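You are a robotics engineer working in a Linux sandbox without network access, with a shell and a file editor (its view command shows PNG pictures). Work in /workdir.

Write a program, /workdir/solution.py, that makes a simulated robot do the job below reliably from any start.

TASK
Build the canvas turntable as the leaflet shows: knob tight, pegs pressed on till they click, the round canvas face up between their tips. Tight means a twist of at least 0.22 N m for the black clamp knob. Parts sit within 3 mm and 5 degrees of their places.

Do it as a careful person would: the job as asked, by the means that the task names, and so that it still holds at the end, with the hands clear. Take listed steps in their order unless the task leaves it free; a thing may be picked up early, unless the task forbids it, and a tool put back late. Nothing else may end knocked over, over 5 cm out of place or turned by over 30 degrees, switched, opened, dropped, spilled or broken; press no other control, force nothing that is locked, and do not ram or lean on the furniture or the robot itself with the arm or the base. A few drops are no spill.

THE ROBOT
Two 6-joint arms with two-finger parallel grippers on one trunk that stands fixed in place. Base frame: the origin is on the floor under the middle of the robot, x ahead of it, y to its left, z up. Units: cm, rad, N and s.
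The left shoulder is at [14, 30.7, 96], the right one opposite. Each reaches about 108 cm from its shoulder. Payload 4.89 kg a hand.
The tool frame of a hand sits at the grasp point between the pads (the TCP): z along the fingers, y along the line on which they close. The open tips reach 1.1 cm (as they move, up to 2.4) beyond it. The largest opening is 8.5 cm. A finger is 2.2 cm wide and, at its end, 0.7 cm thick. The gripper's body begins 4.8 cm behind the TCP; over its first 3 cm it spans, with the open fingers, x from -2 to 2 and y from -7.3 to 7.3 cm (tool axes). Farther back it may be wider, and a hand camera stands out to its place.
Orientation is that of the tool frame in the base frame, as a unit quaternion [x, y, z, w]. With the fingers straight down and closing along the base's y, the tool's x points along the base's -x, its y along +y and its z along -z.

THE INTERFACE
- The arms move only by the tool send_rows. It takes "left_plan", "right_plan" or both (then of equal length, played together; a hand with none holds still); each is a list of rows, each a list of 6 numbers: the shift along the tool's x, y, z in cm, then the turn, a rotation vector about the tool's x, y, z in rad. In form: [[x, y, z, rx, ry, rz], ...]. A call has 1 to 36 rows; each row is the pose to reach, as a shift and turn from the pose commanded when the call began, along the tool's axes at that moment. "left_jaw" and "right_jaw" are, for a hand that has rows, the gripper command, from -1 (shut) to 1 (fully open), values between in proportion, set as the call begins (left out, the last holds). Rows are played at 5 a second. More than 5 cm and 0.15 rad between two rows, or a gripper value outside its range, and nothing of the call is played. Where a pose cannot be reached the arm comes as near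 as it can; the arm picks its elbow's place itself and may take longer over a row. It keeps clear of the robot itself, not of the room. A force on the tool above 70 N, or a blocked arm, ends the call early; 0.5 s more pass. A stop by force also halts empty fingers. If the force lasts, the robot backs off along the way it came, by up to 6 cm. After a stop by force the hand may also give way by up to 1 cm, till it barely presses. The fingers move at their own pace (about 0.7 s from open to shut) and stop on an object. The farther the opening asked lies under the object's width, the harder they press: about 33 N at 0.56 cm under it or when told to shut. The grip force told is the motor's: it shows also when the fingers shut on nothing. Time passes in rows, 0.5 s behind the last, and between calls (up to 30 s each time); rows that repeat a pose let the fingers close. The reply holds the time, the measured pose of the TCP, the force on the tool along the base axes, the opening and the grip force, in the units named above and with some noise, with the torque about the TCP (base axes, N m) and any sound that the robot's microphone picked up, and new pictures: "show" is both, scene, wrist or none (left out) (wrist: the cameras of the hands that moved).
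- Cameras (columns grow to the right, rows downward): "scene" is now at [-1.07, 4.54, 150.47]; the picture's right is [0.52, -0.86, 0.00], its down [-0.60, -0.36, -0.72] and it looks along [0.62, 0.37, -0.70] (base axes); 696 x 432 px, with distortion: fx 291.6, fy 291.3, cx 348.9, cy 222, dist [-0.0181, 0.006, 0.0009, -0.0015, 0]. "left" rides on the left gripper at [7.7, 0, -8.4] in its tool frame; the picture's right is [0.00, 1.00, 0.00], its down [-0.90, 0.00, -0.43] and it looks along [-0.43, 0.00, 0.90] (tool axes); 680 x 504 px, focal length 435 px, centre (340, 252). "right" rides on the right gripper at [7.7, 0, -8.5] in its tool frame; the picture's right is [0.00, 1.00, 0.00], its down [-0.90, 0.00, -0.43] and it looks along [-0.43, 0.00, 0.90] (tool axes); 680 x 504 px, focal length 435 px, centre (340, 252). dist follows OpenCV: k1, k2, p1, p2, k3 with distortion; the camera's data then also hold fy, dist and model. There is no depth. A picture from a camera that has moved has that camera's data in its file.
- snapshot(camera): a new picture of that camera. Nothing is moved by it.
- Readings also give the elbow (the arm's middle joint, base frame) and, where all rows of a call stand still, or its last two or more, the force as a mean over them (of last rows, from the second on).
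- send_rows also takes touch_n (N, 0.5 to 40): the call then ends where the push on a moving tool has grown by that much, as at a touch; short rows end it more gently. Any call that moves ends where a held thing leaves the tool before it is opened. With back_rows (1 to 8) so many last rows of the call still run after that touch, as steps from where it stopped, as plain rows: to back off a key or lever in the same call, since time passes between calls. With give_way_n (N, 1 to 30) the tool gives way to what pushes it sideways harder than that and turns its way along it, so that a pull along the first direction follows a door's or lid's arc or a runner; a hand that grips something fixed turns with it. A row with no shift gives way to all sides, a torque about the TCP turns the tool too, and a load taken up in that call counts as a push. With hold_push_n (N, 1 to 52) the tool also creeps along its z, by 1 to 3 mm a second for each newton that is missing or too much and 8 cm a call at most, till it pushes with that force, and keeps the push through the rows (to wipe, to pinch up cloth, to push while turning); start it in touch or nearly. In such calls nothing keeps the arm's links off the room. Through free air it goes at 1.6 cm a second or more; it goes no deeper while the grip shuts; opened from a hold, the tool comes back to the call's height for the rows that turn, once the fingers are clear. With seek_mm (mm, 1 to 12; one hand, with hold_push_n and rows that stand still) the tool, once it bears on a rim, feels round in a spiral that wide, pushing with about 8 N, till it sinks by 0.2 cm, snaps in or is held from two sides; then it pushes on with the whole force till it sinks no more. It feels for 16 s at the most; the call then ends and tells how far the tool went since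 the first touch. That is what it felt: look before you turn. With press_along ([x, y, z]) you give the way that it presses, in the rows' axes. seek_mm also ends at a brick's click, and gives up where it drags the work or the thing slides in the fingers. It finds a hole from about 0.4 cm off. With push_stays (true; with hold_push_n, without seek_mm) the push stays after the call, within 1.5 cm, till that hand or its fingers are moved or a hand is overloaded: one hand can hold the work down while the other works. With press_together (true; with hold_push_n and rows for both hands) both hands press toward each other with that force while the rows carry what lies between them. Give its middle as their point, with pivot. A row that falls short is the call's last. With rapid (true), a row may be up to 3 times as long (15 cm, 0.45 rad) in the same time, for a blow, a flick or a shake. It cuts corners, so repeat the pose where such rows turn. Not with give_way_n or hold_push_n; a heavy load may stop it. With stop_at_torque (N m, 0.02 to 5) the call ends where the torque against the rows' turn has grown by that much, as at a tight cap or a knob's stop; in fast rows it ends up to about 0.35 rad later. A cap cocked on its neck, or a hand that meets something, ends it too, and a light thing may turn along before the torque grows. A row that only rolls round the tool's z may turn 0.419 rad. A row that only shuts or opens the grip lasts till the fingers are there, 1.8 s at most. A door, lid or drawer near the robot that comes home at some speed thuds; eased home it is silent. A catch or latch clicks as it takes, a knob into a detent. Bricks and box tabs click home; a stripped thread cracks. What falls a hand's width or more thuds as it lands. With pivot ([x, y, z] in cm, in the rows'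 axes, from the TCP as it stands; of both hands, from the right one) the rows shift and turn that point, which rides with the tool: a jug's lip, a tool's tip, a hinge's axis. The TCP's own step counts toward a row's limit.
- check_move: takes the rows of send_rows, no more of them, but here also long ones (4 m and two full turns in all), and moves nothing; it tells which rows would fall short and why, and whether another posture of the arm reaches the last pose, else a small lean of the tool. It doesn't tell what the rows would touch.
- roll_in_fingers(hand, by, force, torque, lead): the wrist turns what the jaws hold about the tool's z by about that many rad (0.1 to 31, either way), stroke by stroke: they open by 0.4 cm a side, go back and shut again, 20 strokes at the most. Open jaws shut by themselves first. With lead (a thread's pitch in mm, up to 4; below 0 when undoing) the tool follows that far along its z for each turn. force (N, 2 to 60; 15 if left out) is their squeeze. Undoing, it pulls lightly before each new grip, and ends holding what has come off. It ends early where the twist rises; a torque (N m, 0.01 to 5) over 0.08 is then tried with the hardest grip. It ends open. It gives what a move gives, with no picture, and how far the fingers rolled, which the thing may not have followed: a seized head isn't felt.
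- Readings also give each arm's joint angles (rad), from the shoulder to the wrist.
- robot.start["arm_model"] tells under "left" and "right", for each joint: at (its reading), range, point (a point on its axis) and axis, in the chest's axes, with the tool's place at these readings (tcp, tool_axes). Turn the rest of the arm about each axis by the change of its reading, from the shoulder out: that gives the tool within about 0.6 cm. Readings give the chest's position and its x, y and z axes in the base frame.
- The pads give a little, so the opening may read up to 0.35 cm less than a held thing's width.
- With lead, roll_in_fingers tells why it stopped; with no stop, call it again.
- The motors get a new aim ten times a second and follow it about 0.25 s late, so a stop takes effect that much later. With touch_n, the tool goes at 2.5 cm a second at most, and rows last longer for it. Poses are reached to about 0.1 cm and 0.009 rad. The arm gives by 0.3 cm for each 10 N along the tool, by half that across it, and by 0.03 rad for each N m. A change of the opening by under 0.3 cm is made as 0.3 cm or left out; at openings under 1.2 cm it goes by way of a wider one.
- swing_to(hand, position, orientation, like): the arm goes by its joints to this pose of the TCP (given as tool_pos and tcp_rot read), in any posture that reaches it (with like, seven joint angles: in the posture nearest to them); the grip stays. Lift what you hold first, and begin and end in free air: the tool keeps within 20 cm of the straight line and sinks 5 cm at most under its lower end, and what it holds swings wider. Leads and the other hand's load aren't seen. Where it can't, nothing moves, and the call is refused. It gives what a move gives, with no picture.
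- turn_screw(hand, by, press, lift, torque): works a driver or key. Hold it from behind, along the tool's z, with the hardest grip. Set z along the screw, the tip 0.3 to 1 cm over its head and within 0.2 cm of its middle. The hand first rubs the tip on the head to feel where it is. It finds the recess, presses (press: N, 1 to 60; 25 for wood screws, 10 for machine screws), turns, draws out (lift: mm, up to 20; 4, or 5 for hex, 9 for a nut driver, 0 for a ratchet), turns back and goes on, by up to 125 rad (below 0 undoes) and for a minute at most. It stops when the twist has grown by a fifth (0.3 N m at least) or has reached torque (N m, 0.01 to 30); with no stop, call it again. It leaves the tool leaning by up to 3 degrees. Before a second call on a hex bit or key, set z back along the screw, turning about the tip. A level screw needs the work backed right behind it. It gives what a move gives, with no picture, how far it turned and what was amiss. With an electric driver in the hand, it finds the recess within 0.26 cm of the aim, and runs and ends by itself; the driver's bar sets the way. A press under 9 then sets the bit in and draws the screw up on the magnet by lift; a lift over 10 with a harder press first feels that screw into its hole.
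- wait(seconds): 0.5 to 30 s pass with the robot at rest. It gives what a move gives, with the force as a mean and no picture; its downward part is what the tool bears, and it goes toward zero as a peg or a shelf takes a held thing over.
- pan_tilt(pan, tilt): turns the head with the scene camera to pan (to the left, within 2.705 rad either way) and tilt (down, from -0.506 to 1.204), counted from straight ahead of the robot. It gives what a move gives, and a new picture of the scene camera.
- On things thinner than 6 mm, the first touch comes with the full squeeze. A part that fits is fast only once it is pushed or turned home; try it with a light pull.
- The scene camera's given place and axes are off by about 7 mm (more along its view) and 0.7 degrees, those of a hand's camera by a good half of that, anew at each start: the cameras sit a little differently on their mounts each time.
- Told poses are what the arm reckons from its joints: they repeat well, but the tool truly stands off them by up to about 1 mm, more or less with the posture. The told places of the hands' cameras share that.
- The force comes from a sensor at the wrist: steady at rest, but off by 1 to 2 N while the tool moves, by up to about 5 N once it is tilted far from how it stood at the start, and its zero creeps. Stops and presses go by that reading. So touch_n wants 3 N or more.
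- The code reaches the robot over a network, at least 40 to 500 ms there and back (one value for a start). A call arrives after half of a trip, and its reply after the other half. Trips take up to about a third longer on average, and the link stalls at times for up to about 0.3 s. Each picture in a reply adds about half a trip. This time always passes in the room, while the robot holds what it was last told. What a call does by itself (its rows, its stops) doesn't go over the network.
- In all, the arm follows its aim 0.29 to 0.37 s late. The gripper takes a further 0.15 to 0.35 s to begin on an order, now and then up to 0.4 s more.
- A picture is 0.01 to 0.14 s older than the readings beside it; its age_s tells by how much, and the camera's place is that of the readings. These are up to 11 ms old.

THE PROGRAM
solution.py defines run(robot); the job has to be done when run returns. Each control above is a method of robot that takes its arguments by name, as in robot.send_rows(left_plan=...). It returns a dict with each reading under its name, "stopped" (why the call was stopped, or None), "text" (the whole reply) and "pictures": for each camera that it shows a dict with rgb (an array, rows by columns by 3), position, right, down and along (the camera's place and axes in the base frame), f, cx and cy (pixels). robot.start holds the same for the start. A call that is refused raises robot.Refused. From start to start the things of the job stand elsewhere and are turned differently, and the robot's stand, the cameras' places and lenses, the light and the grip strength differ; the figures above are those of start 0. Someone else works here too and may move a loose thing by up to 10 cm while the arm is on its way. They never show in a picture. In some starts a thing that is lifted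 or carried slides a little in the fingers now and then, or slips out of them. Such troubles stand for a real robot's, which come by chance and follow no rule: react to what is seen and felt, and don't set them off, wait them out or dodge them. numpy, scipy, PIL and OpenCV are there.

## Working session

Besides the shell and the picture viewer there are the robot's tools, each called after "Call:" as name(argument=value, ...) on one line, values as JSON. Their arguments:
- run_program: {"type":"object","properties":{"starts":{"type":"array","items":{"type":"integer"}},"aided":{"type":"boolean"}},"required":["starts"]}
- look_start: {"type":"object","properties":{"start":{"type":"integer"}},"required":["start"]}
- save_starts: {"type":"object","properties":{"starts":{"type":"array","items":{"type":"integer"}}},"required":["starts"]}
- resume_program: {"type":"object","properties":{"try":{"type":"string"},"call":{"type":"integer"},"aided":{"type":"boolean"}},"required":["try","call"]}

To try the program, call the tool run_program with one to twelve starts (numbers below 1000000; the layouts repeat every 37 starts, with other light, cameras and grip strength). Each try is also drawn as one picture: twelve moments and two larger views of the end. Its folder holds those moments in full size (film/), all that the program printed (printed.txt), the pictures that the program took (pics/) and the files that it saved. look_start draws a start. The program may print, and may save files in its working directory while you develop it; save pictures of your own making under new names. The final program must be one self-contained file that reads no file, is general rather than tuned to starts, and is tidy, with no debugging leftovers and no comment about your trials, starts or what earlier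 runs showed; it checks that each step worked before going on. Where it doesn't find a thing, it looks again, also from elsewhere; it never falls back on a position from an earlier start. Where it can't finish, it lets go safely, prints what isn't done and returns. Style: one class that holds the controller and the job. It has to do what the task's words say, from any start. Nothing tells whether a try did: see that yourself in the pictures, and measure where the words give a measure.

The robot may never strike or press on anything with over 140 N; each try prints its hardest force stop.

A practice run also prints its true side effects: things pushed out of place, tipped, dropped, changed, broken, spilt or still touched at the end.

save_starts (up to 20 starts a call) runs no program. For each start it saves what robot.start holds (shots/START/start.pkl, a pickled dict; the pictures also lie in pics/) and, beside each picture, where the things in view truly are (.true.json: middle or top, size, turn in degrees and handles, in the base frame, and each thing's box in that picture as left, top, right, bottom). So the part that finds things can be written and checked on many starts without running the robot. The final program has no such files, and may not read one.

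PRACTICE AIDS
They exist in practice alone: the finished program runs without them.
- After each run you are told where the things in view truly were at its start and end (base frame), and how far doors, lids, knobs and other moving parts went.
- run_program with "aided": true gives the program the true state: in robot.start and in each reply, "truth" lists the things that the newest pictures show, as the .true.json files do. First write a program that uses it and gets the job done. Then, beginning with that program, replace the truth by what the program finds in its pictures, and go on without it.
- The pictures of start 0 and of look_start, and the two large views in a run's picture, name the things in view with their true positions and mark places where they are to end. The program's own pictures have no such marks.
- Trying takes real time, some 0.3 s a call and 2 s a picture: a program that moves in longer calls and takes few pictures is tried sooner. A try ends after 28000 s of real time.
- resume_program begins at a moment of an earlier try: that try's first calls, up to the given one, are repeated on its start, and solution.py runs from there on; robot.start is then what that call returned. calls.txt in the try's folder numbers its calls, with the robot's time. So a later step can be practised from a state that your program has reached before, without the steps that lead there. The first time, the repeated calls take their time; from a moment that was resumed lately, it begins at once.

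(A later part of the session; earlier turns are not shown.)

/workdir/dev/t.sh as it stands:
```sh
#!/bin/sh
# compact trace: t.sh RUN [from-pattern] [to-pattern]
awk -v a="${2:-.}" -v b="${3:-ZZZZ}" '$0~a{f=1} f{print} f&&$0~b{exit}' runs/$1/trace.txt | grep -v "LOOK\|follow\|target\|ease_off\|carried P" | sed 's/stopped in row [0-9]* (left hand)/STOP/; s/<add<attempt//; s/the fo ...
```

```bash
cd /workdir; sh dev/t.sh 029_start104 175 225 | cut -c1-260; echo; sh dev/t.sh 029_start110 316 360 | cut -c1-260
```

```text
#175 travel<look_at_turntable<thread n9  l[71.05, 38.49, 92.88] F[0.2, -0.3, -0.8] Mz0.0 w4.2
    DROP knob at row 9 of 15
#176 travel<look_at_turntable<thread n3 {'left_jaw': 0.13} l[64.56, 47.31, 94.27] F[0.2, 0.0, -0.5] Mz0.0 w4.79 heard: thud
#177 set_opening<travel<look_at_turntable n1 {'left_jaw': -1.0} l[64.5, 47.4, 94.26] F[0.0, 0.2, -0.5] Mz0.0 w0.0
#178 travel<look_at_turntable<attempt n3  l[62.37, 50.35, 94.74] F[0.5, -0.1, -0.7] Mz0.0 w0.0
===== knob FAILED@179
#180 travel<overlook<find n7 {'left_jaw': 1.0} l[65.13, 47.82, 110.29] F[0.2, 0.6, 0.1] Mz0.01 w8.51
#182 travel<peer<find n18 {'left_jaw': 0.29} l[70.72, 39.85, 87.55] F[0.2, 0.3, -0.2] Mz0.0 w5.52
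#184 travel<peer<settled n11  l[71.51, 41.6, 87.58] F[0.2, 0.0, -0.7] Mz0.02 w5.52
    find (knob) -> P[69.14 41.44 73.52] yaw0.0 tilt0.0  ([0, 0, 0],)
#186 travel<grasp<add n24 {'left_jaw': 0.29} l[69.36, 41.47, 89.15] F[0.2, 0.2, -0.8] Mz0.0 w5.52
#187 travel<grasp<add n8 {'left_jaw': 0.29} l[69.22, 41.32, 79.99] F[5.6, -2.3, 2.9] Mz-0.17 w5.52
#189 move<grasp<add n10 {'touch_n': 5} l[69.28, 41.4, 79.05] F[3.9, -2.6, 2.6] Mz-0.12 w5.52 STOP: 
#190 move<grasp<add n3  l[69.26, 41.4, 79.19] F[7.3, -2.9, 2.3] Mz-0.27 w5.52
#191 move<grasp<add n3  l[69.09, 41.4, 82.59] F[0.9, -0.1, -1.1] Mz-0.03 w5.52
    grasp (knob) -> False  
#192 travel<look_at_turntable<attempt n9  l[62.32, 50.5, 94.73] F[0.2, 0.1, -0.5] Mz-0.01 w5.52
===== knob FAILED@193
#194 travel<peer<find n20 {'left_jaw': 0.29} l[70.88, 39.87, 87.59] F[0.1, 0.1, -0.3] Mz0.0 w5.52
#196 travel<peer<settled n10  l[71.43, 41.58, 87.6] F[0.2, 0.0, -0.6] Mz0.0 w5.52
    find (knob) -> P[69.24 41.38 73.7 ] yaw0.8 tilt0.0  ([0, 0, 0],)
#198 travel<grasp<add n24 {'left_jaw': 0.29} l[69.96, 41.49, 89.14] F[0.1, 0.2, -0.5] Mz0.0 w5.52
#199 travel<grasp<add n16 {'left_jaw': 0.29} l[69.18, 41.37, 80.01] F[0.3, 0.5, 0.0] Mz0.0 w5.52
#201 move<grasp<add n9 {'touch_n': 5} l[69.11, 41.35, 76.6] F[0.0, 0.0, 0.1] Mz0.01 w5.52
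#202 set_opening<grasp<add n1 {'left_jaw': -1.0} l[69.11, 41.35, 76.62] F[0.0, 0.1, 0.2] Mz0.01 w4.2
    grasp (knob) -> True  
#203 move n6  l[69.09, 41.34, 80.61] F[0.2, 0.2, -1.4] Mz-0.01 w4.2
    measure_grip (~) -> True  grip [-0.02 -0.01  2.94] tilt [2.7 0.1] at [69.08 41.34 77.63] true ([69.1, 41.4, 78.9], 118.0, 180)
#205 travel<look_at_turntable<thread n16  l[62.35, 50.52, 94.72] F[0.5, 0.0, -0.6] Mz0.0 w4.2
    measure_grip (~) -> True  grip [-0.5  -0.02  3.09] tilt [26.4  0.3] at [62.85 50.6  91.61] true ([62.3, 50.5, 93.0], -166.0, 180)
#207 move<thread<add n6 {'touch_n': 8} l[60.7, 50.01, 88.02] F[1.5, 1.0, 1.1] Mz0.03 w4.2
    measure_grip (~) -> True  grip [-0.5  -0.04  3.1 ] tilt [26.4  0.3] at [59.75 49.76 85.03] true ([59.9, 49.9, 86.5], -165.0, 153)
#209 thread n14 {'touch_n': 4} l[60.75, 50.01, 87.08] F[1.5, 0.7, 1.9] Mz0.03 w4.2 STOP: 
    work_down (knob) -> True  84.1
#210 set_opening<release<add n1 {'left_jaw': 0.29} l[60.75, 50.01, 87.08] F[1.2, 0.8, 1.5] Mz0.03 w5.49
#211 move<tighten<add n6  l[59.62, 49.79, 86.71] F[0.8, 0.3, -0.3] Mz-0.01 w5.49
#212 move<steady_platter<tighten n15 {'right_jaw': 0.18} r[45.97, 27.43, 96.68] F[-3.6, -2.5, -1.9] Mz-0.23 w5.04
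#213 move<steady_platter<tighten n10  r[54.37, 41.15, 85.72] F[-3.7, -2.8, -1.3] Mz-0.24 w5.04
#214 move<steady_platter<tighten n9 {'touch_n': 5} r[54.33, 41.04, 82.77] F[-4.4, -2.1, -1.8] Mz-0.32 w5.01
#215 set_opening<steady_platter<tighten n1 {'right_jaw': -0.39} r[54.33, 41.04, 82.77] F[-4.2, -1.9, -1.8] Mz-0.33 w2.63
#216 set_opening<regrip_knob<tighten n1 {'left_jaw': 0.27} l[59.62, 49.8, 86.7] F[0.4, 0.0, -0.6] Mz-0.01 w5.49
#217 roll<regrip_knob<tighten n8  l[59.62, 49.79, 86.7] F[0.0, 0.3, -0.4] Mz0.0 w5.49
#218 set_opening<regrip_knob<tighten n1 {'left_jaw': -1.0} l[59.63, 49.8, 86.81] F[-0.1, 0.6, 2.0] Mz-0.02 w3.47
#219 push<tighten<add n3 {'hold_push_n': 5} l[59.63, 49.8, 86.8] F[-1.1, -0.1, 6.5] Mz-0.02 w3.47
#220 roll<tighten<add n19 {'stop_at_torque': 0.15} l[59.66, 49.76, 86.8] F[-2.0, -1.3, 9.0] Mz0.07 w3.47
#221 set_opening<regrip_knob<tighten n1 {'left_jaw': 0.27} l[59.66, 49.75, 86.81] F[-0.1, 0.3, -0.5] Mz0.0 w5.4
#222 roll<regrip_knob<tighten n15  l[59.64, 49.78, 86.43] F[0.6, -0.2, -0.4] Mz0.01 w5.4
#223 set_opening<regrip_knob<tighten n1 {'left_jaw': -1.0} l[59.63, 49.78, 86.45] F[0.4, 0.1, -0.1] Mz0.01 w4.17
#224 roll<tighten<add n19 {'stop_at_torque': 0.15} l[59.64, 49.78, 86.42] F[-0.3, -0.5, 2.7] Mz0.01 w4.17
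#225 set_opening<regrip_knob<tighten n1 {'left_jaw': 0.27} l[59.66, 49.76, 86.33] F[0.1, 0.3, -0.3] Mz0.0 w5.43

#10 travel<calibrate<survey n12  l[38.15, 64.04, 99.25] F[0.6, -0.9, 0.2] Mz0.0 w8.51
#12 travel<calibrate<survey n11  l[35.52, 64.07, 88.26] F[0.0, -0.4, 0.8] Mz0.0 w8.51
#14 travel<calibrate<survey n21  l[38.74, 67.63, 84.31] F[0.1, -0.8, 0.0] Mz0.01 w8.51
#16 travel<calibrate<survey n15  l[38.62, 64.34, 91.22] F[0.2, -0.2, 0.0] Mz0.01 w8.51
#18 travel<calibrate<survey n11  l[28.5, 64.68, 97.25] F[-0.2, -0.6, 0.0] Mz0.0 w8.51
    calibrate () -> None  [ 0.04 -0.02  0.11] [-0.12  0.18  0.06]
    survey () -> None  {'washer': [[41.6, 81.4, 75.8]], 'bearing': [[71.7, 32.7, 74.9]], 'platter': [[50.9, 73.4, 75.8]], 'arm': [[39.3, 63.0, 75.7], [41.8, 57.9, 75.7], 
#20 travel<peer<find n23 {'left_jaw': 0.18} l[39.53, 81.28, 89.35] F[-0.2, -0.2, 0.9] Mz0.01 w5.04
#21 travel<peer<find n5 {'left_jaw': 0.18} l[40.89, 83.49, 88.3] F[0.7, -0.7, -0.2] Mz0.01 w5.04
    find (washer) -> P[41.52 81.49 75.7 ] yaw0.0 tilt0.0  ([41.5, 81.5, 75.9], -45.0, 0)
#23 travel<grasp<add n6 {'left_jaw': 0.18} l[41.57, 81.53, 81.39] F[0.2, -0.7, -0.1] Mz-0.01 w5.04
#25 move<grasp<add n9 {'touch_n': 5} l[41.58, 81.5, 77.91] F[0.4, -0.6, 0.1] Mz0.0 w5.04
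#26 set_opening<grasp<add n1 {'left_jaw': -1.0} l[41.59, 81.5, 77.92] F[0.8, -0.8, 0.3] Mz-0.01 w3.47
    grasp (washer) -> True  
#27 move n6  l[41.54, 81.49, 81.91] F[0.0, -0.2, -0.8] Mz0.0 w0.0 STOP: the held thing left the tool; the commanded pose is now the measured one
#28 travel<look_at_turntable<attempt n17  l[66.75, 51.82, 90.01] F[0.1, -0.6, 0.0] Mz0.01 w0.0
===== washer FAILED@29
#30 travel<overlook<find n14 {'left_jaw': 1.0} l[42.02, 82.18, 110.21] F[0.1, -0.2, 0.5] Mz0.01 w8.51
#32 travel<peer<find n8 {'left_jaw': 0.18} l[41.55, 83.75, 87.5] F[-0.5, -0.4, 0.8] Mz0.0 w5.04
    find (washer) -> P[41.56 81.51 75.7 ] yaw0.0 tilt0.0  ([41.6, 81.6, 75.9], -41.0, 0)
#34 travel<grasp<add n5 {'left_jaw': 0.18} l[41.61, 81.54, 81.36] F[0.0, -0.7, 0.7] Mz0.01 w5.04
#36 move<grasp<add n9 {'touch_n': 5} l[41.56, 81.57, 77.94] F[-0.2, -0.2, 0.7] Mz0.01 w5.04
#37 set_opening<grasp<add n1 {'left_jaw': -1.0} l[41.55, 81.57, 77.95] F[-0.4, 0.2, 0.7] Mz0.02 w3.47
    grasp (washer) -> True  
#38 move n6  l[41.55, 81.58, 81.95] F[-0.2, -0.6, -0.5] Mz0.01 w3.47
    measure_grip (~) -> True  grip [0.01 0.01 2.25] tilt [ 0.  -0.2] at [41.51 81.54 79.7 ] true ([41.5, 81.6, 79.9], -41.0, 1)
#40 travel<look_at_turntable<thread n17  l[48.3, 73.66, 87.56] F[0.3, -0.2, -0.1] Mz-0.01 w1.4 STOP: the held thing left the tool; the commanded pose is now the measured 
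#41 travel<look_at_turntable<attempt n11  l[66.73, 52.03, 89.91] F[-0.3, -0.6, 0.1] Mz0.01 w0.0
===== washer FAILED@42
#43 travel<overlook<find n11 {'left_jaw': 1.0} l[48.75, 74.4, 110.21] F[0.2, -0.3, 0.9] Mz0.0 w8.51
#45 travel<peer<find n14 {'left_jaw': 0.18} l[41.4, 80.01, 88.24] F[0.2, -1.3, 1.2] Mz0.02 w5.04
#47 travel<peer<settled n21  l[42.66, 78.55, 88.11] F[-0.3, -0.5, 0.5] Mz0.03 w5.04
    find (washer) -> P[42.79 78.59 74.9 ] yaw0.0 tilt0.0  ([42.9, 78.7, 75.1], -143.0, 180)
#49 travel<grasp<add n23 {'left_jaw': 0.18} l[42.81, 78.57, 80.73] F[0.0, 0.0, 0.5] Mz0.02 w5.04
#51 move<grasp<add n9 {'touch_n': 5} l[42.89, 78.65, 77.3] F[-0.3, 0.3, 1.0] Mz0.01 w5.04
#52 set_opening<grasp<add n1 {'left_jaw': -1.0} l[42.91, 78.67, 77.65] F[-1.3, -1.9, 6.5] Mz0.01 w0.0 STOP: the held thing left the tool; the commanded pose is now the me
    grasp (washer) -> True  
#53 move n6  l[42.89, 78.63, 81.55] F[0.4, -0.2, 0.3] Mz-0.01 w0.0
#54 travel<look_at_turntable<attempt n22  l[66.69, 52.11, 89.94] F[0.1, -0.2, 0.3] Mz-0.01 w0.0
===== washer FAILED@55
#56 travel<overlook<find n13 {'left_jaw': 1.0} l[43.21, 79.45, 110.05] F[0.0, -0.4, 0.9] Mz0.0 w8.51
#58 travel<peer<find n8 {'left_jaw': 0.18} l[45.16, 81.67, 86.54] F[0.1, -0.6, 0.3] Mz0.0 w5.04
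#60 travel<peer<settled n11  l[43.58, 79.81, 86.45] F[0.3, -0.5, 0.5] Mz0.0 w5.04
    find (washer) -> P[43.84 79.68 74.9 ] yaw0.0 tilt0.0  ([43.9, 79.7, 75.1], -148.0, 180)
#62 travel<grasp<add n21 {'left_jaw': 0.18} l[43.89, 79.63, 80.72] F[-0.2, -0.6, 0.5] Mz-0.01 w5.04
#64 move<grasp<add n9 {'touch_n': 5} l[43.83, 79.72, 77.28] F[0.0, 0.0, 0.7] Mz0.0 w5.04
#65 set_opening<grasp<add n1 {'left_jaw': -1.0} l[43.83, 79.72, 77.29] F[0.0, 0.0, 0.9] Mz-0.01 w3.61
    grasp (washer) -> True  
#66 move n6  l[43.79, 79.72, 81.29] F[-0.1, -0.5, -0.3] Mz0.0 w3.61
    measure_grip (~) -> True  grip [0.01 0.01 2.39] tilt [-0.3 -0.2] at [43.77 79.7  78.89] true ([43.8, 79.7, 79.1], -148.0, 180)
#68 travel<look_at_turntable<thread n20  l[66.83, 52.16, 89.98] F[-0.1, -0.1, -0.1] Mz0.02 w3.61
    measure_grip (~) -> True  grip [0.02 0.02 2.39] tilt [-0.3 -0.2] at [66.79 52.2  87.63] true ([66.8, 52.2, 87.8], 93.0, 180)
#70 move<thread<add n5 {'touch_n': 8} l[64.06, 52.2, 83.25] F[-0.1, -0.5, 0.3] Mz-0.01 w3.61
    measure_grip (~) -> True  grip [ 0.06 -0.01  2.39] tilt [-0.3 -0.2] at [64.   52.19 80.89] true ([64.0, 52.2, 81.1], 93.0, 180)
#72 thread n25 {'touch_n': 4} l[64.19, 52.14, 79.39] F[0.5, -0.6, 0.4] Mz-0.01 w3.61 STOP: 
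    work_down (washer) -> True  77.0
#73 set_opening<release<add n1 {'left_jaw': 0.18} l[64.19, 52.14, 79.4] F[0.7, -0.5, 0.3] Mz0.0 w5.07
#74 travel<seated<add n7  l[66.74, 52.18, 91.95] F[0.1, -0.6, -0.7] Mz-0.01 w5.07
    seated ((washer 3.00 0.00 0.00)) -> True  [([64.2, 52.2, 77.2], 93.0, 180)]
===== washer@75
#76 travel<peer<find n8 {'left_jaw': 0.08} l[73.76, 32.87, 87.43] F[0.0, -0.2, 0.1] Mz0.0 w4.68
    find (bearing) -> P[71.69 32.79 74.9 ] yaw0.0 tilt0.0  ([71.8, 32.8, 75.4], -40.0, 0)
#78 travel<grasp<add n5 {'left_jaw': 0.08} l[71.73, 32.82, 80.97] F[0.8, -0.1, 0.9] Mz0.0 w4.68
#80 move<grasp<add n10 {'touch_n': 5} l[71.75, 32.81, 77.37] F[0.1, -0.2, 0.7] Mz-0.01 w4.68
#81 set_opening<grasp<add n1 {'left_jaw': -1.0} l[71.75, 32.81, 77.39] F[0.0, -0.4, 0.9] Mz-0.01 w3.08
    grasp (bearing) -> True  
#82 move n6  l[71.72, 32.78, 81.43] F[0.0, -1.0, -0.3] Mz-0.01 w3.08
    measure_grip (~) -> True  grip [0.   0.01 2.49] tilt [-1.1  0.5] at [71.67 32.79 78.94] true ([71.7, 32.8, 79.4], -41.0, 0)
#84 travel<look_at_turntable<thread n10  l[66.78, 52.17, 89.9] F[0.9, -1.4, -0.3] Mz-0.01 w3.08
    measure_grip (~) -> True  grip [-0.    0.01  2.49] tilt [-1.1  0.5] at [66.78 52.16 87.37] true ([66.8, 52.2, 87.9], -44.0, 1)
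#86 move<thread<add n5 {'touch_n': 8} l[63.95, 52.14, 83.44] F[0.1, -1.0, -0.2] Mz0.01 w3.08
    measure_grip (~) -> True  grip [-0.    0.01  2.49] tilt [-1.1  0.5] at [63.99 52.15 80.95] true ([64.0, 52.2, 81.4], -45.0, 1)
#88 thread n24 {'touch_n': 4} l[64.08, 52.13, 82.69] F[0.5, -0.6, 0.5] Mz0.0 w3.08 STOP: 
#89 push<work_down<add n5 {'hold_push_n': 5} l[64.08, 52.13, 82.69] F[0.4, -0.2, 3.3] Mz0.0 w3.08
#90 push<work_down<add n5 {'hold_push_n': 5} l[64.11, 52.14, 82.66] F[-0.6, -0.8, 5.5] Mz-0.04 w3.08
#91 push<work_down<add n5 {'hold_push_n': 5} l[64.12, 52.13, 82.05] F[0.1, -0.3, 0.3] Mz0.0 w3.08
#92 move<work_down<add n12 {'touch_n': 5} l[64.13, 52.15, 79.87] F[0.6, -1.1, 1.4] Mz-0.01 w3.08 STOP: 
    work_down (bearing) -> True  77.38
#93 set_opening<release<add n1 {'left_jaw': 0.08} l[64.13, 52.15, 79.87] F[0.4, -0.9, 0.4] Mz-0.01 w4.59
#94 travel<seated<add n7  l[66.72, 52.13, 92.01] F[0.2, -0.2, 0.0] Mz-0.01 w4.59
    seated ((bearing 3.40 0.00 0.00)) -> True  [([64.2, 52.2, 77.9], -32.0, 0)]
===== bearing@95
#96 travel<peer<find n9 {'left_jaw': -0.06} l[52.13, 73.95, 96.23] F[0.7, -0.4, -0.2] Mz-0.02 w4.0
    find (platter) -> P[50.93 73.48 75.7 ] yaw19.7 tilt0.0  ([51.0, 73.6, 78.7], -25.0, 0)
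#98 travel<grasp<add n6 {'left_jaw': -0.06} l[50.92, 73.47, 84.57] F[0.5, -0.4, 0.4] Mz0.0 w4.0
#100 move<grasp<add n9 {'touch_n': 5} l[50.95, 73.52, 81.15] F[0.0, -0.6, 0.0] Mz0.01 w4.0
#101 set_opening<grasp<add n1 {'left_jaw': -1.0} l[50.95, 73.52, 81.16] F[-0.2, -1.0, 0.8] Mz0.01 w2.52
    grasp (platter) -> True  
#102 move n6  l[50.98, 73.51, 85.16] F[0.9, -0.5, -4.0] Mz0.01 w2.52
    measure_grip (~) -> True  grip [-0.02  0.02  5.46] tilt [-0.1 -0.1] at [50.96 73.54 79.69] true ([51.0, 73.6, 82.8], -25.0, 0)
#104 travel<look_at_turntable<thread n13  l[71.82, 53.94, 89.94] F[0.3, -0.7, -3.5] Mz0.0 w2.52
    measure_grip (~) -> True  grip [-0.03  0.02  5.46] tilt [-0.1 -0.1] at [71.83 53.97 84.47] true ([71.9, 54.0, 87.5], -32.0, 0)
#106 move<thread<add n6 {'touch_n': 8} l[64.07, 52.22, 86.34] F[0.7, -1.1, -3.3] Mz-0.01 w2.52
    measure_grip (~) -> True  grip [-0.03  0.03  5.46] tilt [-0.1 -0.1] at [64.05 52.25 80.88] true ([64.1, 52.3, 83.9], -32.0, 0)
#108 thread n20 {'touch_n': 4} l[64.12, 52.13, 83.86] F[0.3, -0.9, -2.4] Mz-0.02 w2.52 STOP: 
    work_down (platter) -> True  78.4
#109 set_opening<release<add n1 {'left_jaw': -0.06} l[64.12, 52.13, 83.87] F[-0.2, -0.8, 0.2] Mz-0.03 w4.03
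#110 travel<seated<add n6  l[66.62, 52.75, 94.73] F[0.4, -1.0, -0.2] Mz0.01 w4.03
    seated ((platter 4.40 0.00 0.00)) -> True  [([64.1, 52.2, 81.4], -32.0, 0)]
===== platter@111
#112 travel<peer<find n10 {'left_jaw': -0.15} l[43.38, 59.37, 88.28] F[0.3, -0.1, 0.0] Mz0.01 w3.64
    find (arm) -> P[41.82 57.96 75.7 ] yaw44.8 tilt0.0  ([42.5, 58.6, 76.6], 45.0, 0)
#114 travel<grasp<add n7 {'left_jaw': -0.15} l[41.91, 58.02, 81.6] F[0.4, 0.0, -0.1] Mz-0.01 w3.64
#116 move<grasp<add n9 {'touch_n': 5} l[41.89, 57.99, 78.19] F[-0.6, -0.6, 0.5] Mz0.0 w3.64
#117 set_opening<grasp<add n1 {'left_jaw': -1.0} l[41.88, 57.99, 78.19] F[-0.6, -0.6, 0.7] Mz0.0 w2.21
    grasp (arm) -> True  
#118 move n6  l[41.83, 57.93, 82.14] F[-0.1, -0.9, -0.8] Mz0.0 w2.21
    measure_grip (~) -> True  grip [0.   0.01 2.49] tilt [-0.4 -0. ] at [41.79 57.95 79.66] true ([42.5, 58.6, 80.5], 45.0, 0)
#120 travel<look_at_turntable<thread n6  l[52.53, 57.31, 91.96] F[-0.3, -0.4, -0.2] Mz0.0 w2.21
    DROP arm at row 6 of 12
#121 travel<look_at_turntable<thread n3 {'left_jaw': -0.32} l[63.11, 56.76, 93.98] F[0.2, -0.5, -0.3] Mz-0.02 w2.91 heard: thud
#122 set_opening<travel<look_at_turntable n1 {'left_jaw': -1.0} l[63.24, 56.74, 93.93] F[-0.2, -0.3, -0.2] Mz-0.02 w0.0
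#123 travel<look_at_turntable<attempt n8  l[66.66, 52.74, 94.82] F[0.0, -0.4, 0.0] Mz0.0 w0.0
===== arm FAILED@124
#125 travel<peer<find n11 {'left_jaw': -0.15} l[40.87, 64.64, 88.15] F[0.2, -1.2, 0.0] Mz0.01 w3.61
    find (arm) -> P[39.29 63.04 75.7 ] yaw-135.2 tilt0.0  ([38.7, 62.5, 76.6], -135.0, 0)
#127 travel<grasp<add n7 {'left_jaw': -0.15} l[39.27, 63.01, 81.67] F[0.4, -0.4, 0.5] Mz0.0 w3.61
#129 move<grasp<add n9 {'touch_n': 5} l[39.34, 63.06, 78.1] F[0.1, -0.7, 0.4] Mz0.0 w3.61
#130 set_opening<grasp<add n1 {'left_jaw': -1.0} l[39.33, 63.06, 78.11] F[0.3, -0.9, 0.5] Mz0.0 w2.21
< truncated lines 171-240 >
...55.1, 83.8], 149.0, 1)
#202 thread n17 {'touch_n': 4} l[60.04, 54.62, 83.64] F[0.4, -0.7, 1.3] Mz-0.01 w2.21 STOP: 
    work_down (arm) -> True  81.15
#203 set_opening<release<add n1 {'left_jaw': -0.15} l[60.03, 54.62, 83.65] F[0.4, -0.6, 0.4] Mz0.0 w3.64
#204 travel<seated<add n10  l[64.71, 54.04, 94.77] F[0.0, -0.6, -1.2] Mz-0.01 w3.64
    seated ((arm 7.20 4.80 2.36)) -> True  [([59.3, 55.1, 82.1], 149.0, 0), ([61.2, 47.3, 82.1], -121.0, 0), ([67.1, 57.0, 82.1], 59.0, 0)]
===== arm@205
#206 travel<peer<find n13 {'left_jaw': -0.15} l[32.03, 71.03, 88.09] F[0.1, -1.2, 0.4] Mz0.0 w3.64
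    find (arm) -> P[30.4  69.43 75.7 ] yaw44.8 tilt0.0  ([31.1, 70.1, 76.6], 45.0, 0)
#208 travel<grasp<add n7 {'left_jaw': -0.15} l[30.41, 69.44, 81.68] F[-0.3, -0.8, 0.1] Mz0.0 w3.64
#210 move<grasp<add n10 {'touch_n': 5} l[30.49, 69.45, 78.14] F[-0.7, -0.8, 0.6] Mz-0.01 w3.64
#211 set_opening<grasp<add n1 {'left_jaw': -1.0} l[30.49, 69.45, 78.14] F[-0.5, -1.0, 0.7] Mz-0.01 w2.21
    grasp (arm) -> True  
#212 move n6  l[30.51, 69.43, 82.18] F[-0.2, -0.7, -0.4] Mz0.01 w2.21
    measure_grip (~) -> True  grip [0.02 0.01 2.44] tilt [0.1 0. ] at [30.4  69.44 79.72] true ([31.1, 70.1, 80.6], 45.0, 0)
#214 travel<look_at_turntable<thread n16  l[68.54, 49.53, 94.85] F[0.3, -0.9, -0.4] Mz0.01 w2.21
    measure_grip (~) -> True  grip [0.02 0.01 2.44] tilt [0.1 0. ] at [68.49 49.57 92.43] true ([69.3, 49.2, 93.3], -31.0, 0)
#216 move<thread<add n6 {'touch_n': 8} l[68.17, 49.7, 85.36] F[-0.1, -1.0, -0.1] Mz0.01 w2.21
    measure_grip (~) -> True  grip [0.03 0.01 2.44] tilt [0.1 0. ] at [68.15 49.72 82.92] true ([68.9, 49.3, 83.8], -31.0, 0)
#218 thread n17 {'touch_n': 4} l[68.24, 49.61, 83.61] F[0.3, -1.0, 0.8] Mz0.02 w2.21 STOP: 
    work_down (arm) -> True  81.17
#219 set_opening<release<add n1 {'left_jaw': -0.15} l[68.24, 49.61, 83.61] F[-0.1, -1.5, 0.2] Mz0.02 w3.64
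#220 travel<seated<add n10  l[68.79, 51.56, 94.78] F[0.1, -0.4, -0.1] Mz0.01 w3.64
    seated ((arm 7.20 4.80 5.50)) -> True  [([69.0, 49.2, 82.1], -31.0, 0), ([59.3, 55.1, 82.1], 149.0, 0), ([61.2, 47.3, 82.1], -122.0, 0), ([67.1, 57.0, 82.1], 59.0, 0)
===== arm@221
#222 travel<peer<find n10 {'left_jaw': 0.69} l[79.86, 28.22, 87.26] F[0.5, -1.0, 0.2] Mz0.02 w7.25
    find (ring) -> P[77.63 27.69 74.9 ] yaw0.0 tilt0.0  ([77.7, 27.8, 75.5], -40.0, 0)
#224 travel<grasp<add n7 {'left_jaw': 0.69} l[77.68, 27.71, 80.44] F[0.2, -1.0, 0.0] Mz0.01 w7.25
#226 move<grasp<add n9 {'touch_n': 5} l[77.65, 27.81, 77.06] F[0.2, -1.0, 0.6] Mz0.01 w7.25
#227 set_opening<grasp<add n1 {'left_jaw': -1.0} l[77.65, 27.81, 77.08] F[0.7, -0.8, 0.4] Mz0.0 w5.71
    grasp (ring) -> True  
#228 move n6  l[77.66, 27.81, 81.02] F[-0.7, -0.8, -1.1] Mz0.0 w5.71
    measure_grip (~) -> True  grip [0.04 0.01 2.18] tilt [-0.3 -0. ] at [77.6  27.8  78.83] true ([77.7, 27.8, 79.4], -41.0, 0)
#230 travel<look_at_turntable<thread n12  l[66.64, 52.69, 94.75] F[0.0, -0.6, -0.6] Mz0.0 w5.71
    measure_grip (~) -> True  grip [0.04 0.01 2.18] tilt [-0.3 -0. ] at [66.57 52.71 92.56] true ([66.7, 52.7, 93.2], -41.0, 0)
#232 move<thread<add n6 {'touch_n': 8} l[64.19, 52.11, 85.84] F[0.6, -1.0, -0.2] Mz-0.01 w5.71
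    measure_grip (~) -> True  grip [0.03 0.02 2.18] tilt [-0.3 -0. ] at [64.12 52.11 83.65] true ([64.2, 52.1, 84.3], -42.0, 0)
#234 thread n16 {'touch_n': 4} l[64.15, 52.1, 84.17] F[-0.1, -1.0, 0.7] Mz-0.01 w5.71 STOP: 
    work_down (ring) -> True  81.99
#235 set_opening<release<add n1 {'left_jaw': 0.69} l[64.15, 52.09, 84.17] F[0.0, -0.8, -0.1] Mz-0.02 w7.2
#236 travel<seated<add n6  l[66.51, 52.73, 94.73] F[-0.2, -0.6, -0.4] Mz0.01 w7.2
    seated ((ring 8.00 0.00 0.00)) -> True  [([64.1, 52.1, 82.6], -42.0, 0)]
===== ring@237
#238 travel<peer<find n13 {'left_jaw': 0.29} l[86.44, 21.81, 87.54] F[0.2, -1.0, 0.5] Mz0.0 w5.52
    find (knob) -> P[84.22 22.05 74.9 ] yaw0.0 tilt0.0  ([84.3, 22.1, 75.8], -40.0, 0)
#240 travel<grasp<add n7 {'left_jaw': 0.29} l[84.32, 22.11, 81.26] F[-0.2, -0.9, 0.3] Mz-0.01 w5.52
#242 move<grasp<add n10 {'touch_n': 5} l[84.28, 22.13, 77.76] F[-0.2, -1.0, 0.2] Mz0.0 w5.52
#243 set_opening<grasp<add n1 {'left_jaw': -1.0} l[84.28, 22.14, 77.67] F[-0.2, -1.1, -0.1] Mz0.0 w4.17
    grasp (knob) -> True  
#244 move n6  l[84.26, 22.12, 81.71] F[-0.1, -0.8, -0.6] Mz0.0 w4.17
    measure_grip (~) -> True  grip [0.   0.01 2.77] tilt [-0.1 -0.1] at [84.24 22.13 78.95] true ([84.3, 22.1, 79.8], -41.0, 0)
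#246 travel<look_at_turntable<thread n14  l[66.63, 52.67, 94.74] F[0.7, -0.9, -0.6] Mz0.0 w4.17
    measure_grip (~) -> True  grip [0.   0.02 2.77] tilt [-0.1 -0.1] at [66.65 52.63 91.96] true ([66.7, 52.6, 92.8], -22.0, 0)
#248 move<thread<add n5 {'touch_n': 8} l[64.11, 52.15, 87.77] F[0.3, -0.5, 0.2] Mz-0.01 w4.17
    measure_grip (~) -> True  grip [0.01 0.01 2.77] tilt [-0.1 -0.1] at [64.09 52.14 85.  ] true ([64.1, 52.2, 85.9], -23.0, 0)
#250 thread n14 {'touch_n': 4} l[64.09, 52.14, 86.76] F[-0.3, -0.9, 0.4] Mz0.02 w4.17 STOP: 
    work_down (knob) -> True  83.99
#251 set_opening<release<add n1 {'left_jaw': 0.29} l[64.09, 52.14, 86.77] F[-0.3, -0.7, 0.1] Mz0.01 w5.57
#252 move<tighten<add n3  l[64.09, 52.14, 86.77] F[-0.2, -1.2, 0.3] Mz0.02 w5.57
#253 move<steady_platter<tighten n16 {'right_jaw': 0.18} r[50.32, 29.82, 96.76] F[0.6, 0.1, 0.0] Mz0.08 w5.04
#254 move<steady_platter<tighten n10  r[58.69, 43.33, 85.67] F[0.3, 0.2, 0.0] Mz0.03 w5.04
#255 move<steady_platter<tighten n8 {'touch_n': 5} r[58.77, 43.34, 82.7] F[0.8, 0.0, 0.0] Mz0.11 w5.04
#256 set_opening<steady_platter<tighten n1 {'right_jaw': -0.39} r[58.76, 43.34, 82.71] F[0.9, 0.3, 0.5] Mz0.09 w2.6
#257 set_opening<regrip_knob<tighten n1 {'left_jaw': 0.27} l[64.11, 52.13, 86.74] F[0.0, -0.7, -0.3] Mz0.01 w5.57
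#258 roll<regrip_knob<tighten n8  l[64.12, 52.13, 86.74] F[-0.1, -1.0, -0.4] Mz0.0 w5.57
#259 set_opening<regrip_knob<tighten n1 {'left_jaw': -1.0} l[64.13, 52.14, 86.76] F[-0.2, -1.0, -0.5] Mz0.0 w4.2
#260 push<tighten<add n3 {'hold_push_n': 5} l[64.13, 52.14, 86.76] F[-1.6, -1.4, 6.3] Mz0.01 w4.2
#261 roll<tighten<add n19 {'stop_at_torque': 0.15} l[64.13, 52.15, 86.65] F[0.0, -1.6, 6.3] Mz0.04 w4.2
#262 set_opening<regrip_knob<tighten n1 {'left_jaw': 0.27} l[64.13, 52.15, 86.66] F[-0.2, -1.4, -0.4] Mz0.0 w5.35
#263 roll<regrip_knob<tighten n15  l[64.07, 52.13, 86.34] F[-0.5, -0.8, -0.2] Mz0.0 w5.35
#264 set_opening<regrip_knob<tighten n1 {'left_jaw': -1.0} l[64.07, 52.16, 86.37] F[-0.5, -0.9, 0.6] Mz-0.02 w4.09
#265 roll<tighten<add n19 {'stop_at_torque': 0.15} l[64.09, 52.09, 86.27] F[-0.2, -0.9, -0.5] Mz0.04 w4.09
#266 set_opening<regrip_knob<tighten n1 {'left_jaw': 0.27} l[64.09, 52.09, 86.27] F[0.2, -0.8, -0.3] Mz-0.01 w5.35
#267 roll<regrip_knob<tighten n15  l[64.13, 52.12, 86.24] F[0.2, -0.7, -0.3] Mz0.0 w5.35
#268 set_opening<regrip_knob<tighten n1 {'left_jaw': -1.0} l[64.14, 52.13, 86.26] F[0.1, -0.5, -0.3] Mz0.01 w4.17
#269 roll<tighten<add n19 {'stop_at_torque': 0.15} l[64.11, 52.14, 86.17] F[0.5, -0.1, -0.5] Mz0.03 w4.17
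#270 set_opening<regrip_knob<tighten n1 {'left_jaw': 0.27} l[64.11, 52.14, 86.16] F[0.2, -0.6, -0.3] Mz0.0 w5.43
#271 roll<regrip_knob<tighten n15  l[64.1, 52.11, 86.15] F[-0.1, -0.7, -0.1] Mz-0.01 w5.43
#272 set_opening<regrip_knob<tighten n1 {'left_jaw': -1.0} l[64.08, 52.12, 86.2] F[0.4, -0.4, 0.1] Mz-0.01 w4.2
#273 roll<tighten<add n19 {'stop_at_torque': 0.15} l[64.1, 52.13, 86.1] F[0.6, -1.1, 0.2] Mz0.03 w4.2
#274 set_opening<regrip_knob<tighten n1 {'left_jaw': 0.27} l[64.1, 52.13, 86.1] F[0.0, -1.1, -0.4] Mz0.0 w5.35
#275 roll<regrip_knob<tighten n15  l[64.09, 52.12, 86.05] F[0.2, -1.0, -0.4] Mz-0.01 w5.35
#276 set_opening<regrip_knob<tighten n1 {'left_jaw': -1.0} l[64.09, 52.13, 86.06] F[0.0, -0.9, -0.1] Mz-0.02 w4.12
#277 roll<tighten<add n19 {'stop_at_torque': 0.15} l[64.05, 52.09, 85.96] F[-0.1, -0.8, 0.2] Mz0.0 w4.12
#278 set_opening<regrip_knob<tighten n1 {'left_jaw': 0.27} l[64.05, 52.09, 85.96] F[0.1, -1.3, -0.1] Mz-0.01 w5.4
#279 roll<regrip_knob<tighten n15  l[64.14, 52.11, 85.94] F[-0.5, -1.0, -0.2] Mz0.0 w5.4
#280 set_opening<regrip_knob<tighten n1 {'left_jaw': -1.0} l[64.12, 52.13, 85.95] F[-0.2, -1.1, -0.1] Mz-0.01 w4.17
#281 roll<tighten<add n19 {'stop_at_torque': 0.15} l[64.08, 52.12, 85.84] F[0.5, -0.5, 0.5] Mz0.04 w4.17
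#282 set_opening<regrip_knob<tighten n1 {'left_jaw': 0.27} l[64.08, 52.12, 85.84] F[-0.3, -0.8, 0.4] Mz0.0 w5.43
#283 roll<regrip_knob<tighten n15  l[64.07, 52.12, 85.8] F[-0.2, -1.4, -0.9] Mz-0.01 w5.43
#284 set_opening<regrip_knob<tighten n1 {'left_jaw': -1.0} l[64.07, 52.13, 85.83] F[0.0, -1.4, -0.4] Mz-0.01 w4.2
#285 roll<tighten<add n19 {'stop_at_torque': 0.15} l[64.13, 52.09, 85.76] F[-1.0, -0.4, -0.3] Mz-0.1 w4.2 STOP: the torque grew by the amount asked; the commanded pose is
#286 tighten n5  l[64.15, 52.08, 85.76] F[-0.3, -1.3, -0.6] Mz0.31 w4.2
#287 tighten n5  l[64.16, 52.08, 85.76] F[0.2, -1.1, -0.6] Mz0.32 w4.2
#288 tighten n5  l[64.15, 52.08, 85.76] F[0.6, -1.0, 0.0] Mz0.4 w4.2
#289 set_opening<tighten<add n1 {'left_jaw': 0.32} l[64.15, 52.08, 85.76] F[-0.3, -1.1, -0.7] Mz0.0 w5.57
#290 move<tighten<add n5  l[64.13, 52.08, 90.78] F[-0.7, -0.8, -1.0] Mz0.0 w5.57
#291 set_opening<free_platter<tighten n1 {'right_jaw': 0.18} r[58.67, 43.45, 82.75] F[0.9, 1.0, -0.1] Mz0.05 w5.04
#292 free_platter<tighten<add n7  r[51.35, 31.43, 96.68] F[1.3, 1.1, 0.0] Mz0.08 w5.01
#293 move<park_right_hand<free_platter n16  r[42.12, -21.94, 108.15] F[0.3, 0.4, -0.3] Mz-0.01 w5.04
#294 travel<seated<add n12  l[66.66, 52.74, 94.74] F[-0.4, -0.4, -1.0] Mz-0.01 w5.57
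    seated ((knob 9.20 0.00 0.00)) -> True  [([64.1, 52.2, 84.1], -24.0, 0)]
===== knob@295
#296 travel<peer<find n10 {'left_jaw': -0.11} l[69.73, 26.38, 87.5] F[-0.1, 0.0, 0.0] Mz0.02 w3.75
    find (peg) -> P[67.53 26.52 74.9 ] yaw0.0 tilt0.0  ([67.6, 26.5, 77.2], -40.0, 0)
#298 travel<grasp<add n7 {'left_jaw': -0.11} l[67.6, 26.51, 81.77] F[-0.2, -0.7, 0.1] Mz0.02 w3.75
#300 move<grasp<add n10 {'touch_n': 5} l[67.55, 26.54, 78.24] F[0.0, -1.0, -0.2] Mz0.0 w3.75
#301 set_opening<grasp<add n1 {'left_jaw': -1.0} l[67.55, 26.54, 78.25] F[0.0, -0.7, 0.0] Mz-0.01 w2.35
    grasp (peg) -> True  
#302 move n6  l[67.5, 26.54, 82.24] F[-0.4, -0.7, -1.0] Mz0.0 w2.35
    measure_grip (~) -> True  grip [-0.04  0.01  3.35] tilt [-0.3  0. ] at [67.55 26.56 78.87] true ([67.5, 26.6, 81.2], -41.0, 0)
#304 travel<look_at_turntable<thread n14  l[68.0, 57.77, 94.79] F[-0.3, -0.5, -0.9] Mz0.0 w2.35
    measure_grip (~) -> True  grip [-0.04  0.01  3.35] tilt [-0.3  0. ] at [67.99 57.8  91.43] true ([68.0, 57.8, 93.8], 17.0, 0)
#306 move<thread<add n6 {'touch_n': 8} l[68.72, 58.96, 86.89] F[-0.6, -0.5, 0.0] Mz0.02 w2.32
    measure_grip (~) -> True  grip [-0.01  0.01  3.35] tilt [-0.3  0. ] at [68.67 58.97 83.53] true ([68.7, 59.0, 85.9], 14.0, 0)
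#308 thread n16 {'touch_n': 4} l[68.82, 59.05, 86.07] F[0.1, -0.8, 0.7] Mz0.0 w2.32 STOP: 
#309 push<work_down<add n5 {'hold_push_n': 10} l[68.87, 59.08, 85.59] F[1.8, 2.3, 6.6] Mz0.01 w2.32
    work_down (peg) -> True  82.24
#310 push<click_peg<add n6 {'hold_push_n': 28} l[69.03, 59.18, 84.91] F[-0.8, -0.6, 26.3] Mz-0.02 w2.32 heard: snap
#314 set_opening<release<add n1 {'left_jaw': -0.11} l[68.89, 59.1, 84.84] F[-0.1, -0.8, -0.1] Mz0.03 w3.81
#315 travel<seated<add n11  l[69.08, 56.13, 94.78] F[-0.3, 0.1, -0.4] Mz0.0 w3.81
    seated ((peg 8.00 8.30 0.79)) -> True  [([68.8, 58.9, 84.4], 14.0, 1), ([71.7, 23.0, 77.2], -40.0, 0), ([75.8, 19.5, 77.2], -40.0, 0), ([79.9, 16.0, 77.2], -40.0, 0)]
===== peg@316
#317 travel<peer<find n13 {'left_jaw': -0.11} l[73.9, 22.74, 87.34] F[-0.7, -0.9, -0.5] Mz0.02 w3.81
    find (peg) -> P[71.66 23.01 74.9 ] yaw0.0 tilt0.0  ([71.7, 23.0, 77.2], -40.0, 0)
#319 travel<grasp<add n9 {'left_jaw': -0.11} l[71.63, 22.99, 81.79] F[-0.1, -0.7, 0.6] Mz0.01 w3.81
#321 move<grasp<add n10 {'touch_n': 5} l[71.67, 22.96, 78.25] F[-0.1, -1.4, -0.3] Mz0.02 w3.81
#322 set_opening<grasp<add n1 {'left_jaw': -1.0} l[71.67, 22.96, 78.26] F[-0.2, -1.4, 0.2] Mz0.03 w2.41
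    grasp (peg) -> True  
#323 move n6  l[71.67, 22.98, 82.25] F[-0.1, -0.4, -0.9] Mz0.0 w2.41
    measure_grip (~) -> True  grip [-0.02  0.01  3.36] tilt [-0.3  0. ] at [71.69 22.98 78.9 ] true ([71.7, 23.0, 81.3], -41.0, 0)
#325 travel<look_at_turntable<thread n14  l[62.78, 53.0, 94.81] F[0.1, -0.8, 0.0] Mz-0.01 w2.41
    measure_grip (~) -> True  grip [-0.02  0.01  3.36] tilt [-0.3  0. ] at [62.73 52.99 91.45] true ([62.7, 53.0, 93.8], -70.0, 1)
#327 move<thread<add n7 {'touch_n': 8} l[57.21, 56.88, 86.86] F[-0.1, -0.9, 0.4] Mz0.02 w2.41
    measure_grip (~) -> True  grip [-0.02  0.    3.36] tilt [-0.3  0. ] at [57.25 56.85 83.53] true ([57.2, 56.9, 85.9], -70.0, 0)
#329 thread n16 {'touch_n': 4} l[57.18, 57.01, 86.07] F[0.2, -1.1, 0.5] Mz-0.01 w2.41 STOP: 
#330 push<work_down<add n5 {'hold_push_n': 10} l[57.14, 56.99, 85.94] F[-2.3, 0.4, 9.1] Mz0.02 w2.41
#331 push<work_down<add n5 {'hold_push_n': 10, 'seek_mm': 2} l[57.04, 56.83, 85.92] F[-1.0, 1.2, 8.3] Mz0.02 w2.35 the left tool went since the first touch: [-0.11, -0.16
#332 push<work_down<add n5 {'hold_push_n': 10, 'seek_mm': 4} l[56.53, 56.78, 84.98] F[-0.1, -0.9, 2.1] Mz0.02 w2.35 the left tool went since the first touch: [-0.5, -0.06
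    work_down (peg) -> True  81.62
#333 push<click_peg<add n6 {'hold_push_n': 28} l[56.51, 57.08, 84.69] F[-2.2, 1.9, 26.1] Mz0.02 w2.35
#334 push<click_peg<add n6 {'hold_push_n': 40} l[56.55, 57.21, 84.58] F[-5.4, 3.1, 40.1] Mz-0.03 w2.35
#338 set_opening<release<click_peg n1 {'left_jaw': -0.11} l[56.42, 56.94, 84.77] F[-0.2, -0.6, 0.4] Mz0.01 w3.84
#339 move<click_peg<add n6  l[56.51, 56.79, 88.21] F[-0.1, -1.0, -1.0] Mz0.01 w3.84
#340 set_opening<click_peg<add n1 {'left_jaw': -0.62} l[56.5, 56.79, 88.21] F[0.3, -1.0, -1.2] Mz0.0 w1.65
#341 push<click_peg<add n6 {'hold_push_n': 4} l[56.55, 56.8, 87.22] F[-0.4, -0.8, -0.2] Mz0.02 w1.65
#342 set_opening<click_peg<add n1 {'left_jaw': -1.0} l[56.55, 56.8, 87.22] F[-0.2, -0.6, -0.1] Mz0.02 w0.0
#343 push<click_peg<add n10 {'hold_push_n': 50} l[56.54, 56.81, 81.2] F[0.2, -0.4, 0.1] Mz0.03 w0.0
#344 set_opening<release<add n1 {'left_jaw': -0.41} l[56.54, 56.8, 81.19] F[0.1, -0.2, -0.1] Mz0.03 w2.49
#345 travel<look_at_turntable<attempt n13  l[66.58, 52.56, 94.78] F[-0.2, -0.8, -0.2] Mz0.0 w2.49
#347 travel<look_at_turntable<attempt n3  l[66.71, 52.7, 94.75] F[-0.4, -0.8, -0.1] Mz0.0 w2.49
===== peg FAILED@348
#349 travel<overlook<find n8 {'left_jaw': 1.0} l[57.13, 57.43, 110.17] F[0.2, -0.9, -0.2] Mz0.0 w8.51
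#351 travel<peer<find n23 {'left_jaw': -0.11} l[72.75, 58.03, 94.05] F[0.0, -1.0, -0.4] Mz0.02 w3.81
#352 travel<peer<find n7 {'left_jaw': -0.11} l[75.52, 57.81, 90.12] F[-0.4, -0.6, -0.2] Mz0.0 w3.81
#354 travel<peer<find n23 {'left_jaw': -0.11} l[72.63, 58.77, 93.93] F[0.2, -1.0, -0.2] Mz0.01 w3.81
#356 set_opening<let_go n1 {'left_jaw': 0.32} l[72.65, 58.77, 93.91] F[0.0, -0.7, -0.1] Mz0.01 w5.6
#357 move<let_go n4  l[72.58, 58.85, 99.96] F[-0.2, -1.0, -0.7] Mz0.02 w5.6
```

```bash
cd /workdir; cat > dev/u.sh <<'EOF'
#!/bin/sh
# very compact trace: u.sh RUN FROM TO (call numbers)
awk -v a="$2" -v b="$3" '/^#/{n=substr($1,2)+0} n>=a&&n<=b{print}' runs/$1/trace.txt | grep "^    [fgsmwp]\|STOP\|stopped\|out of reach\|heard\|=====\|DROP\|push\|set_down\|make_room" | grep -v "follow\|LOOK\|ease_off" | sed 's/stopped in row [0-9]* (left hand)/STOP/; s/<add<attempt//; s/the force on the tool changed.*//; s/ j7 [-0-9.]*//; s/sup \[[^]]*\]//; s/left hand out of reach, approached as far as the arm can/OOR/; s/ t[0-9.]* / /; s/ Mz[-0-9.]*//; s/  */ /g' | cut -c1-150
EOF
sh dev/u.sh 029_start108 318 396
```

```text
 find (peg) -> P[61.08 34.94 74.94] yaw142.5 tilt88.5 ([59.7, 36.7, 75.2], -144.0, 90)
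#324 move<grasp<add n10 {'touch_n': 5} l[58.25, 37.36, 79.04] F[0.4, -1.9, 3.0] w3.85 STOP: 
 grasp (peg) -> False 
===== peg FAILED@330
 find (peg) -> P[61.08 34.97 74.9 ] yaw126.2 tilt88.6 ([59.7, 36.7, 75.2], -144.0, 90)
#336 travel<grasp<add n22 {'left_jaw': -0.11} l[56.43, 41.47, 80.25] F[1.8, -1.7, 10.5] w3.85 stops so far: 1, the hardest at 86 N STOP: the force on 
 grasp (peg) -> False 
===== peg FAILED@341
 find (peg) -> P[61.08 34.94 75.04] yaw123.7 tilt89.3 ([59.7, 36.7, 75.2], -144.0, 90)
 make_room (peg P[61.08 34.94 75.04] yaw123.7 tilt89.3) -> False 
 grasp (peg) -> True 
 measure_grip (~) -> True grip [ 0.32 -2.2 1.23] tilt [-0.8 57.3] at [59.56 34.02 78.67] true ([58.2, 35.7, 78.7], -143.0, 90)
#352 travel<set_down<add n18 l[66.71, 26.45, 80.3] F[-0.8, -0.1, 0.1] w4.64 stops so far: 1, the hardest at 86 N
#353 move<set_down<add n14 {'touch_n': 4} l[66.71, 26.44, 77.26] F[-1.2, -0.2, 0.3] w4.64 stops so far: 1, the hardest at 86 N STOP: 
#354 set_opening<release<set_down n1 {'left_jaw': 0.44} l[66.72, 26.45, 77.26] F[-0.9, -0.3, 0.6] w6.12 stops so far: 1, the hardest at 86 N
#355 move<set_down<add n6 l[64.31, 26.19, 81.66] F[-0.1, 0.2, 0.2] w6.12 stops so far: 1, the hardest at 86 N
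 set_down () -> None 
===== peg FAILED@357
 find (peg) -> P[67.2 24.25 76.09] yaw7.5 tilt88.5 ([67.0, 26.5, 76.1], -173.0, 90)
 grasp (peg) -> True 
 measure_grip (~) -> True grip [-1.65 0.03 2.97] tilt [47.5 -0.2] at [67.02 26.37 79.3 ] true ([66.8, 28.7, 79.3], -173.0, 90)
#368 travel<set_down<add n32 l[68.55, 26.51, 80.95] F[3.0, -0.5, 1.3] w2.3 stops so far: 1, the hardest at 86 N
#369 move<set_down<add n14 {'touch_n': 4} l[68.57, 26.51, 77.87] F[2.4, -0.1, 2.8] w2.3 stops so far: 1, the hardest at 86 N STOP: 
#370 set_opening<release<set_down n1 {'left_jaw': -0.11} l[68.57, 26.52, 77.86] F[2.8, -0.4, 1.7] w3.85 stops so far: 1, the hardest at 86 N
#371 move<set_down<add n6 l[72.53, 27.61, 80.65] F[2.4, -0.6, 1.3] w3.85 stops so far: 1, the hardest at 86 N
 set_down () -> None 
===== peg FAILED@373
 find (peg) -> P[67. 26.15 74.9 ] yaw0.0 tilt0.0 ([67.0, 26.1, 77.2], -59.0, 0)
 grasp (peg) -> True 
 measure_grip (~) -> True grip [-0. 0.04 3.35] tilt [ 0.1 -0.2] at [67.01 26.17 78.93] true ([67.0, 26.1, 81.3], -59.0, 0)
 measure_grip (~) -> True grip [-0.01 0.04 3.35] tilt [ 0.1 -0.2] at [69.67 47.98 91.36] true ([69.6, 48.0, 93.7], -84.0, 0)
 measure_grip (~) -> True grip [-0.01 0.04 3.35] tilt [ 0.1 -0.2] at [70.95 47.26 83.5 ] true ([70.9, 47.2, 85.8], -84.0, 0)
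#386 thread n16 {'touch_n': 4} l[71.07, 47.18, 86.16] F[0.0, 0.4, 0.9] w2.41 stops so far: 1, the hardest at 86 N STOP: 
#387 push<work_down<add n5 {'hold_push_n': 10} l[71.19, 47.15, 85.7] F[5.1, -2.4, 5.4] w2.41 stops so far: 1, the hardest at 86 N
 work_down (peg) -> True 82.35
#388 push<click_peg<add n6 {'hold_push_n': 28} l[71.38, 47.13, 84.89] F[3.7, -0.6, 25.8] w2.41 heard: snap stops so far: 1, the hardest at 86 N
 seated ((peg 8.00 8.30 5.50)) -> True [([71.1, 47.1, 84.2], -84.0, 1), ([67.5, 58.3, 84.4], 26.0, 1), ([56.4, 54.7, 84.5], -63.0, 1), ([60.2, 43.5, 8
===== peg@395
```

```bash
cd /workdir; sh dev/u.sh 029_start103 233 392; sh dev/u.sh 029_start111 296 312
```

```text
 DROP knob at row 10 of 15
===== knob FAILED@237
===== knob FAILED@255
===== knob FAILED@271
 find (knob) -> P[61.94 29.99 76.28] yaw-45.8 tilt75.9 ([52.8, 44.4, 76.0], 131.0, 90)
 grasp (knob) -> False 
===== knob FAILED@293
 find (knob) -> P[62.29 30.26 76.25] yaw-46.2 tilt77.5 ([52.8, 44.4, 76.0], 131.0, 90)
 grasp (knob) -> False 
===== knob FAILED@301
 find (knob) -> P[62.89 30.96 76.26] yaw-46.2 tilt77.5 ([52.8, 44.4, 76.0], 131.0, 90)
 grasp (knob) -> False 
===== knob FAILED@309
 find (knob) -> P[63.02 30.99 76.08] yaw-46.2 tilt77.4 ([52.8, 44.4, 76.0], 131.0, 90)
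 grasp (knob) -> False 
===== knob FAILED@317
 find (knob) -> P[97.08 28.79 81.33] yaw-62.1 tilt66.5 ([52.8, 44.4, 76.0], 131.0, 90)
 make_room (knob P[97.08 28.79 81.33] yaw-62.1 tilt66.5) -> False 
 grasp (knob) -> False 
===== knob FAILED@341
===== knob FAILED@359
 find (knob) -> P[53.54 45.1 76.02] yaw89.2 tilt90.0 ([52.8, 44.4, 76.0], 131.0, 90)
 grasp (knob) -> True 
 measure_grip (~) -> True grip [-1.1 -0.01 2.19] tilt [48.7 -0.4] at [52.05 43.73 79.35] true ([51.2, 43.0, 79.3], 131.0, 90)
#374 travel<set_down<add n35 l[80.3, 16.07, 83.49] F[-0.8, 3.7, 0.3] w4.04
#375 travel<set_down<add n5 l[82.46, 19.8, 79.88] F[-1.0, 3.2, 0.4] w4.04
#376 move<set_down<add n14 {'touch_n': 4} l[82.41, 19.82, 78.03] F[-1.2, 3.6, 1.5] w4.04 STOP: 
#377 set_opening<release<set_down n1 {'left_jaw': 0.29} l[82.41, 19.82, 78.03] F[-1.1, 3.4, 0.7] w5.56
#378 move<set_down<add n6 l[80.31, 16.08, 80.66] F[-1.4, 3.2, -0.3] w5.56
 set_down () -> None 
===== knob FAILED@380
 find (knob) -> P[83.07 21.08 74.9 ] yaw0.0 tilt0.0 ([83.0, 21.0, 75.8], 15.0, 0)
 grasp (knob) -> True 
 measure_grip (~) -> True grip [-0. -0.02 2.84] tilt [-0.1 -0.2] at [83.07 21.04 78.89] true ([83.0, 20.9, 79.8], 15.0, 0)
 measure_grip (~) -> True grip [-0. -0.01 2.84] tilt [-0.1 -0.2] at [60.14 52.26 91.92] true ([60.1, 52.1, 92.8], 8.0, 0)
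 measure_grip (~) -> True grip [ 0.01 -0.01 2.84] tilt [-0.1 -0.2] at [57.58 51.38 85.03] true ([57.5, 51.3, 85.9], 8.0, 0)
 find (peg) -> P[79.65 15.05 74.9 ] yaw0.0 tilt0.0 ([79.6, 15.1, 77.2], -45.0, 0)
 grasp (peg) -> False 
===== peg FAILED@301
 find (peg) -> P[84.69 19.9 74.9 ] yaw45.0 tilt0.0 ([84.7, 20.0, 77.2], -44.0, 0)
 grasp (peg) -> True 
```

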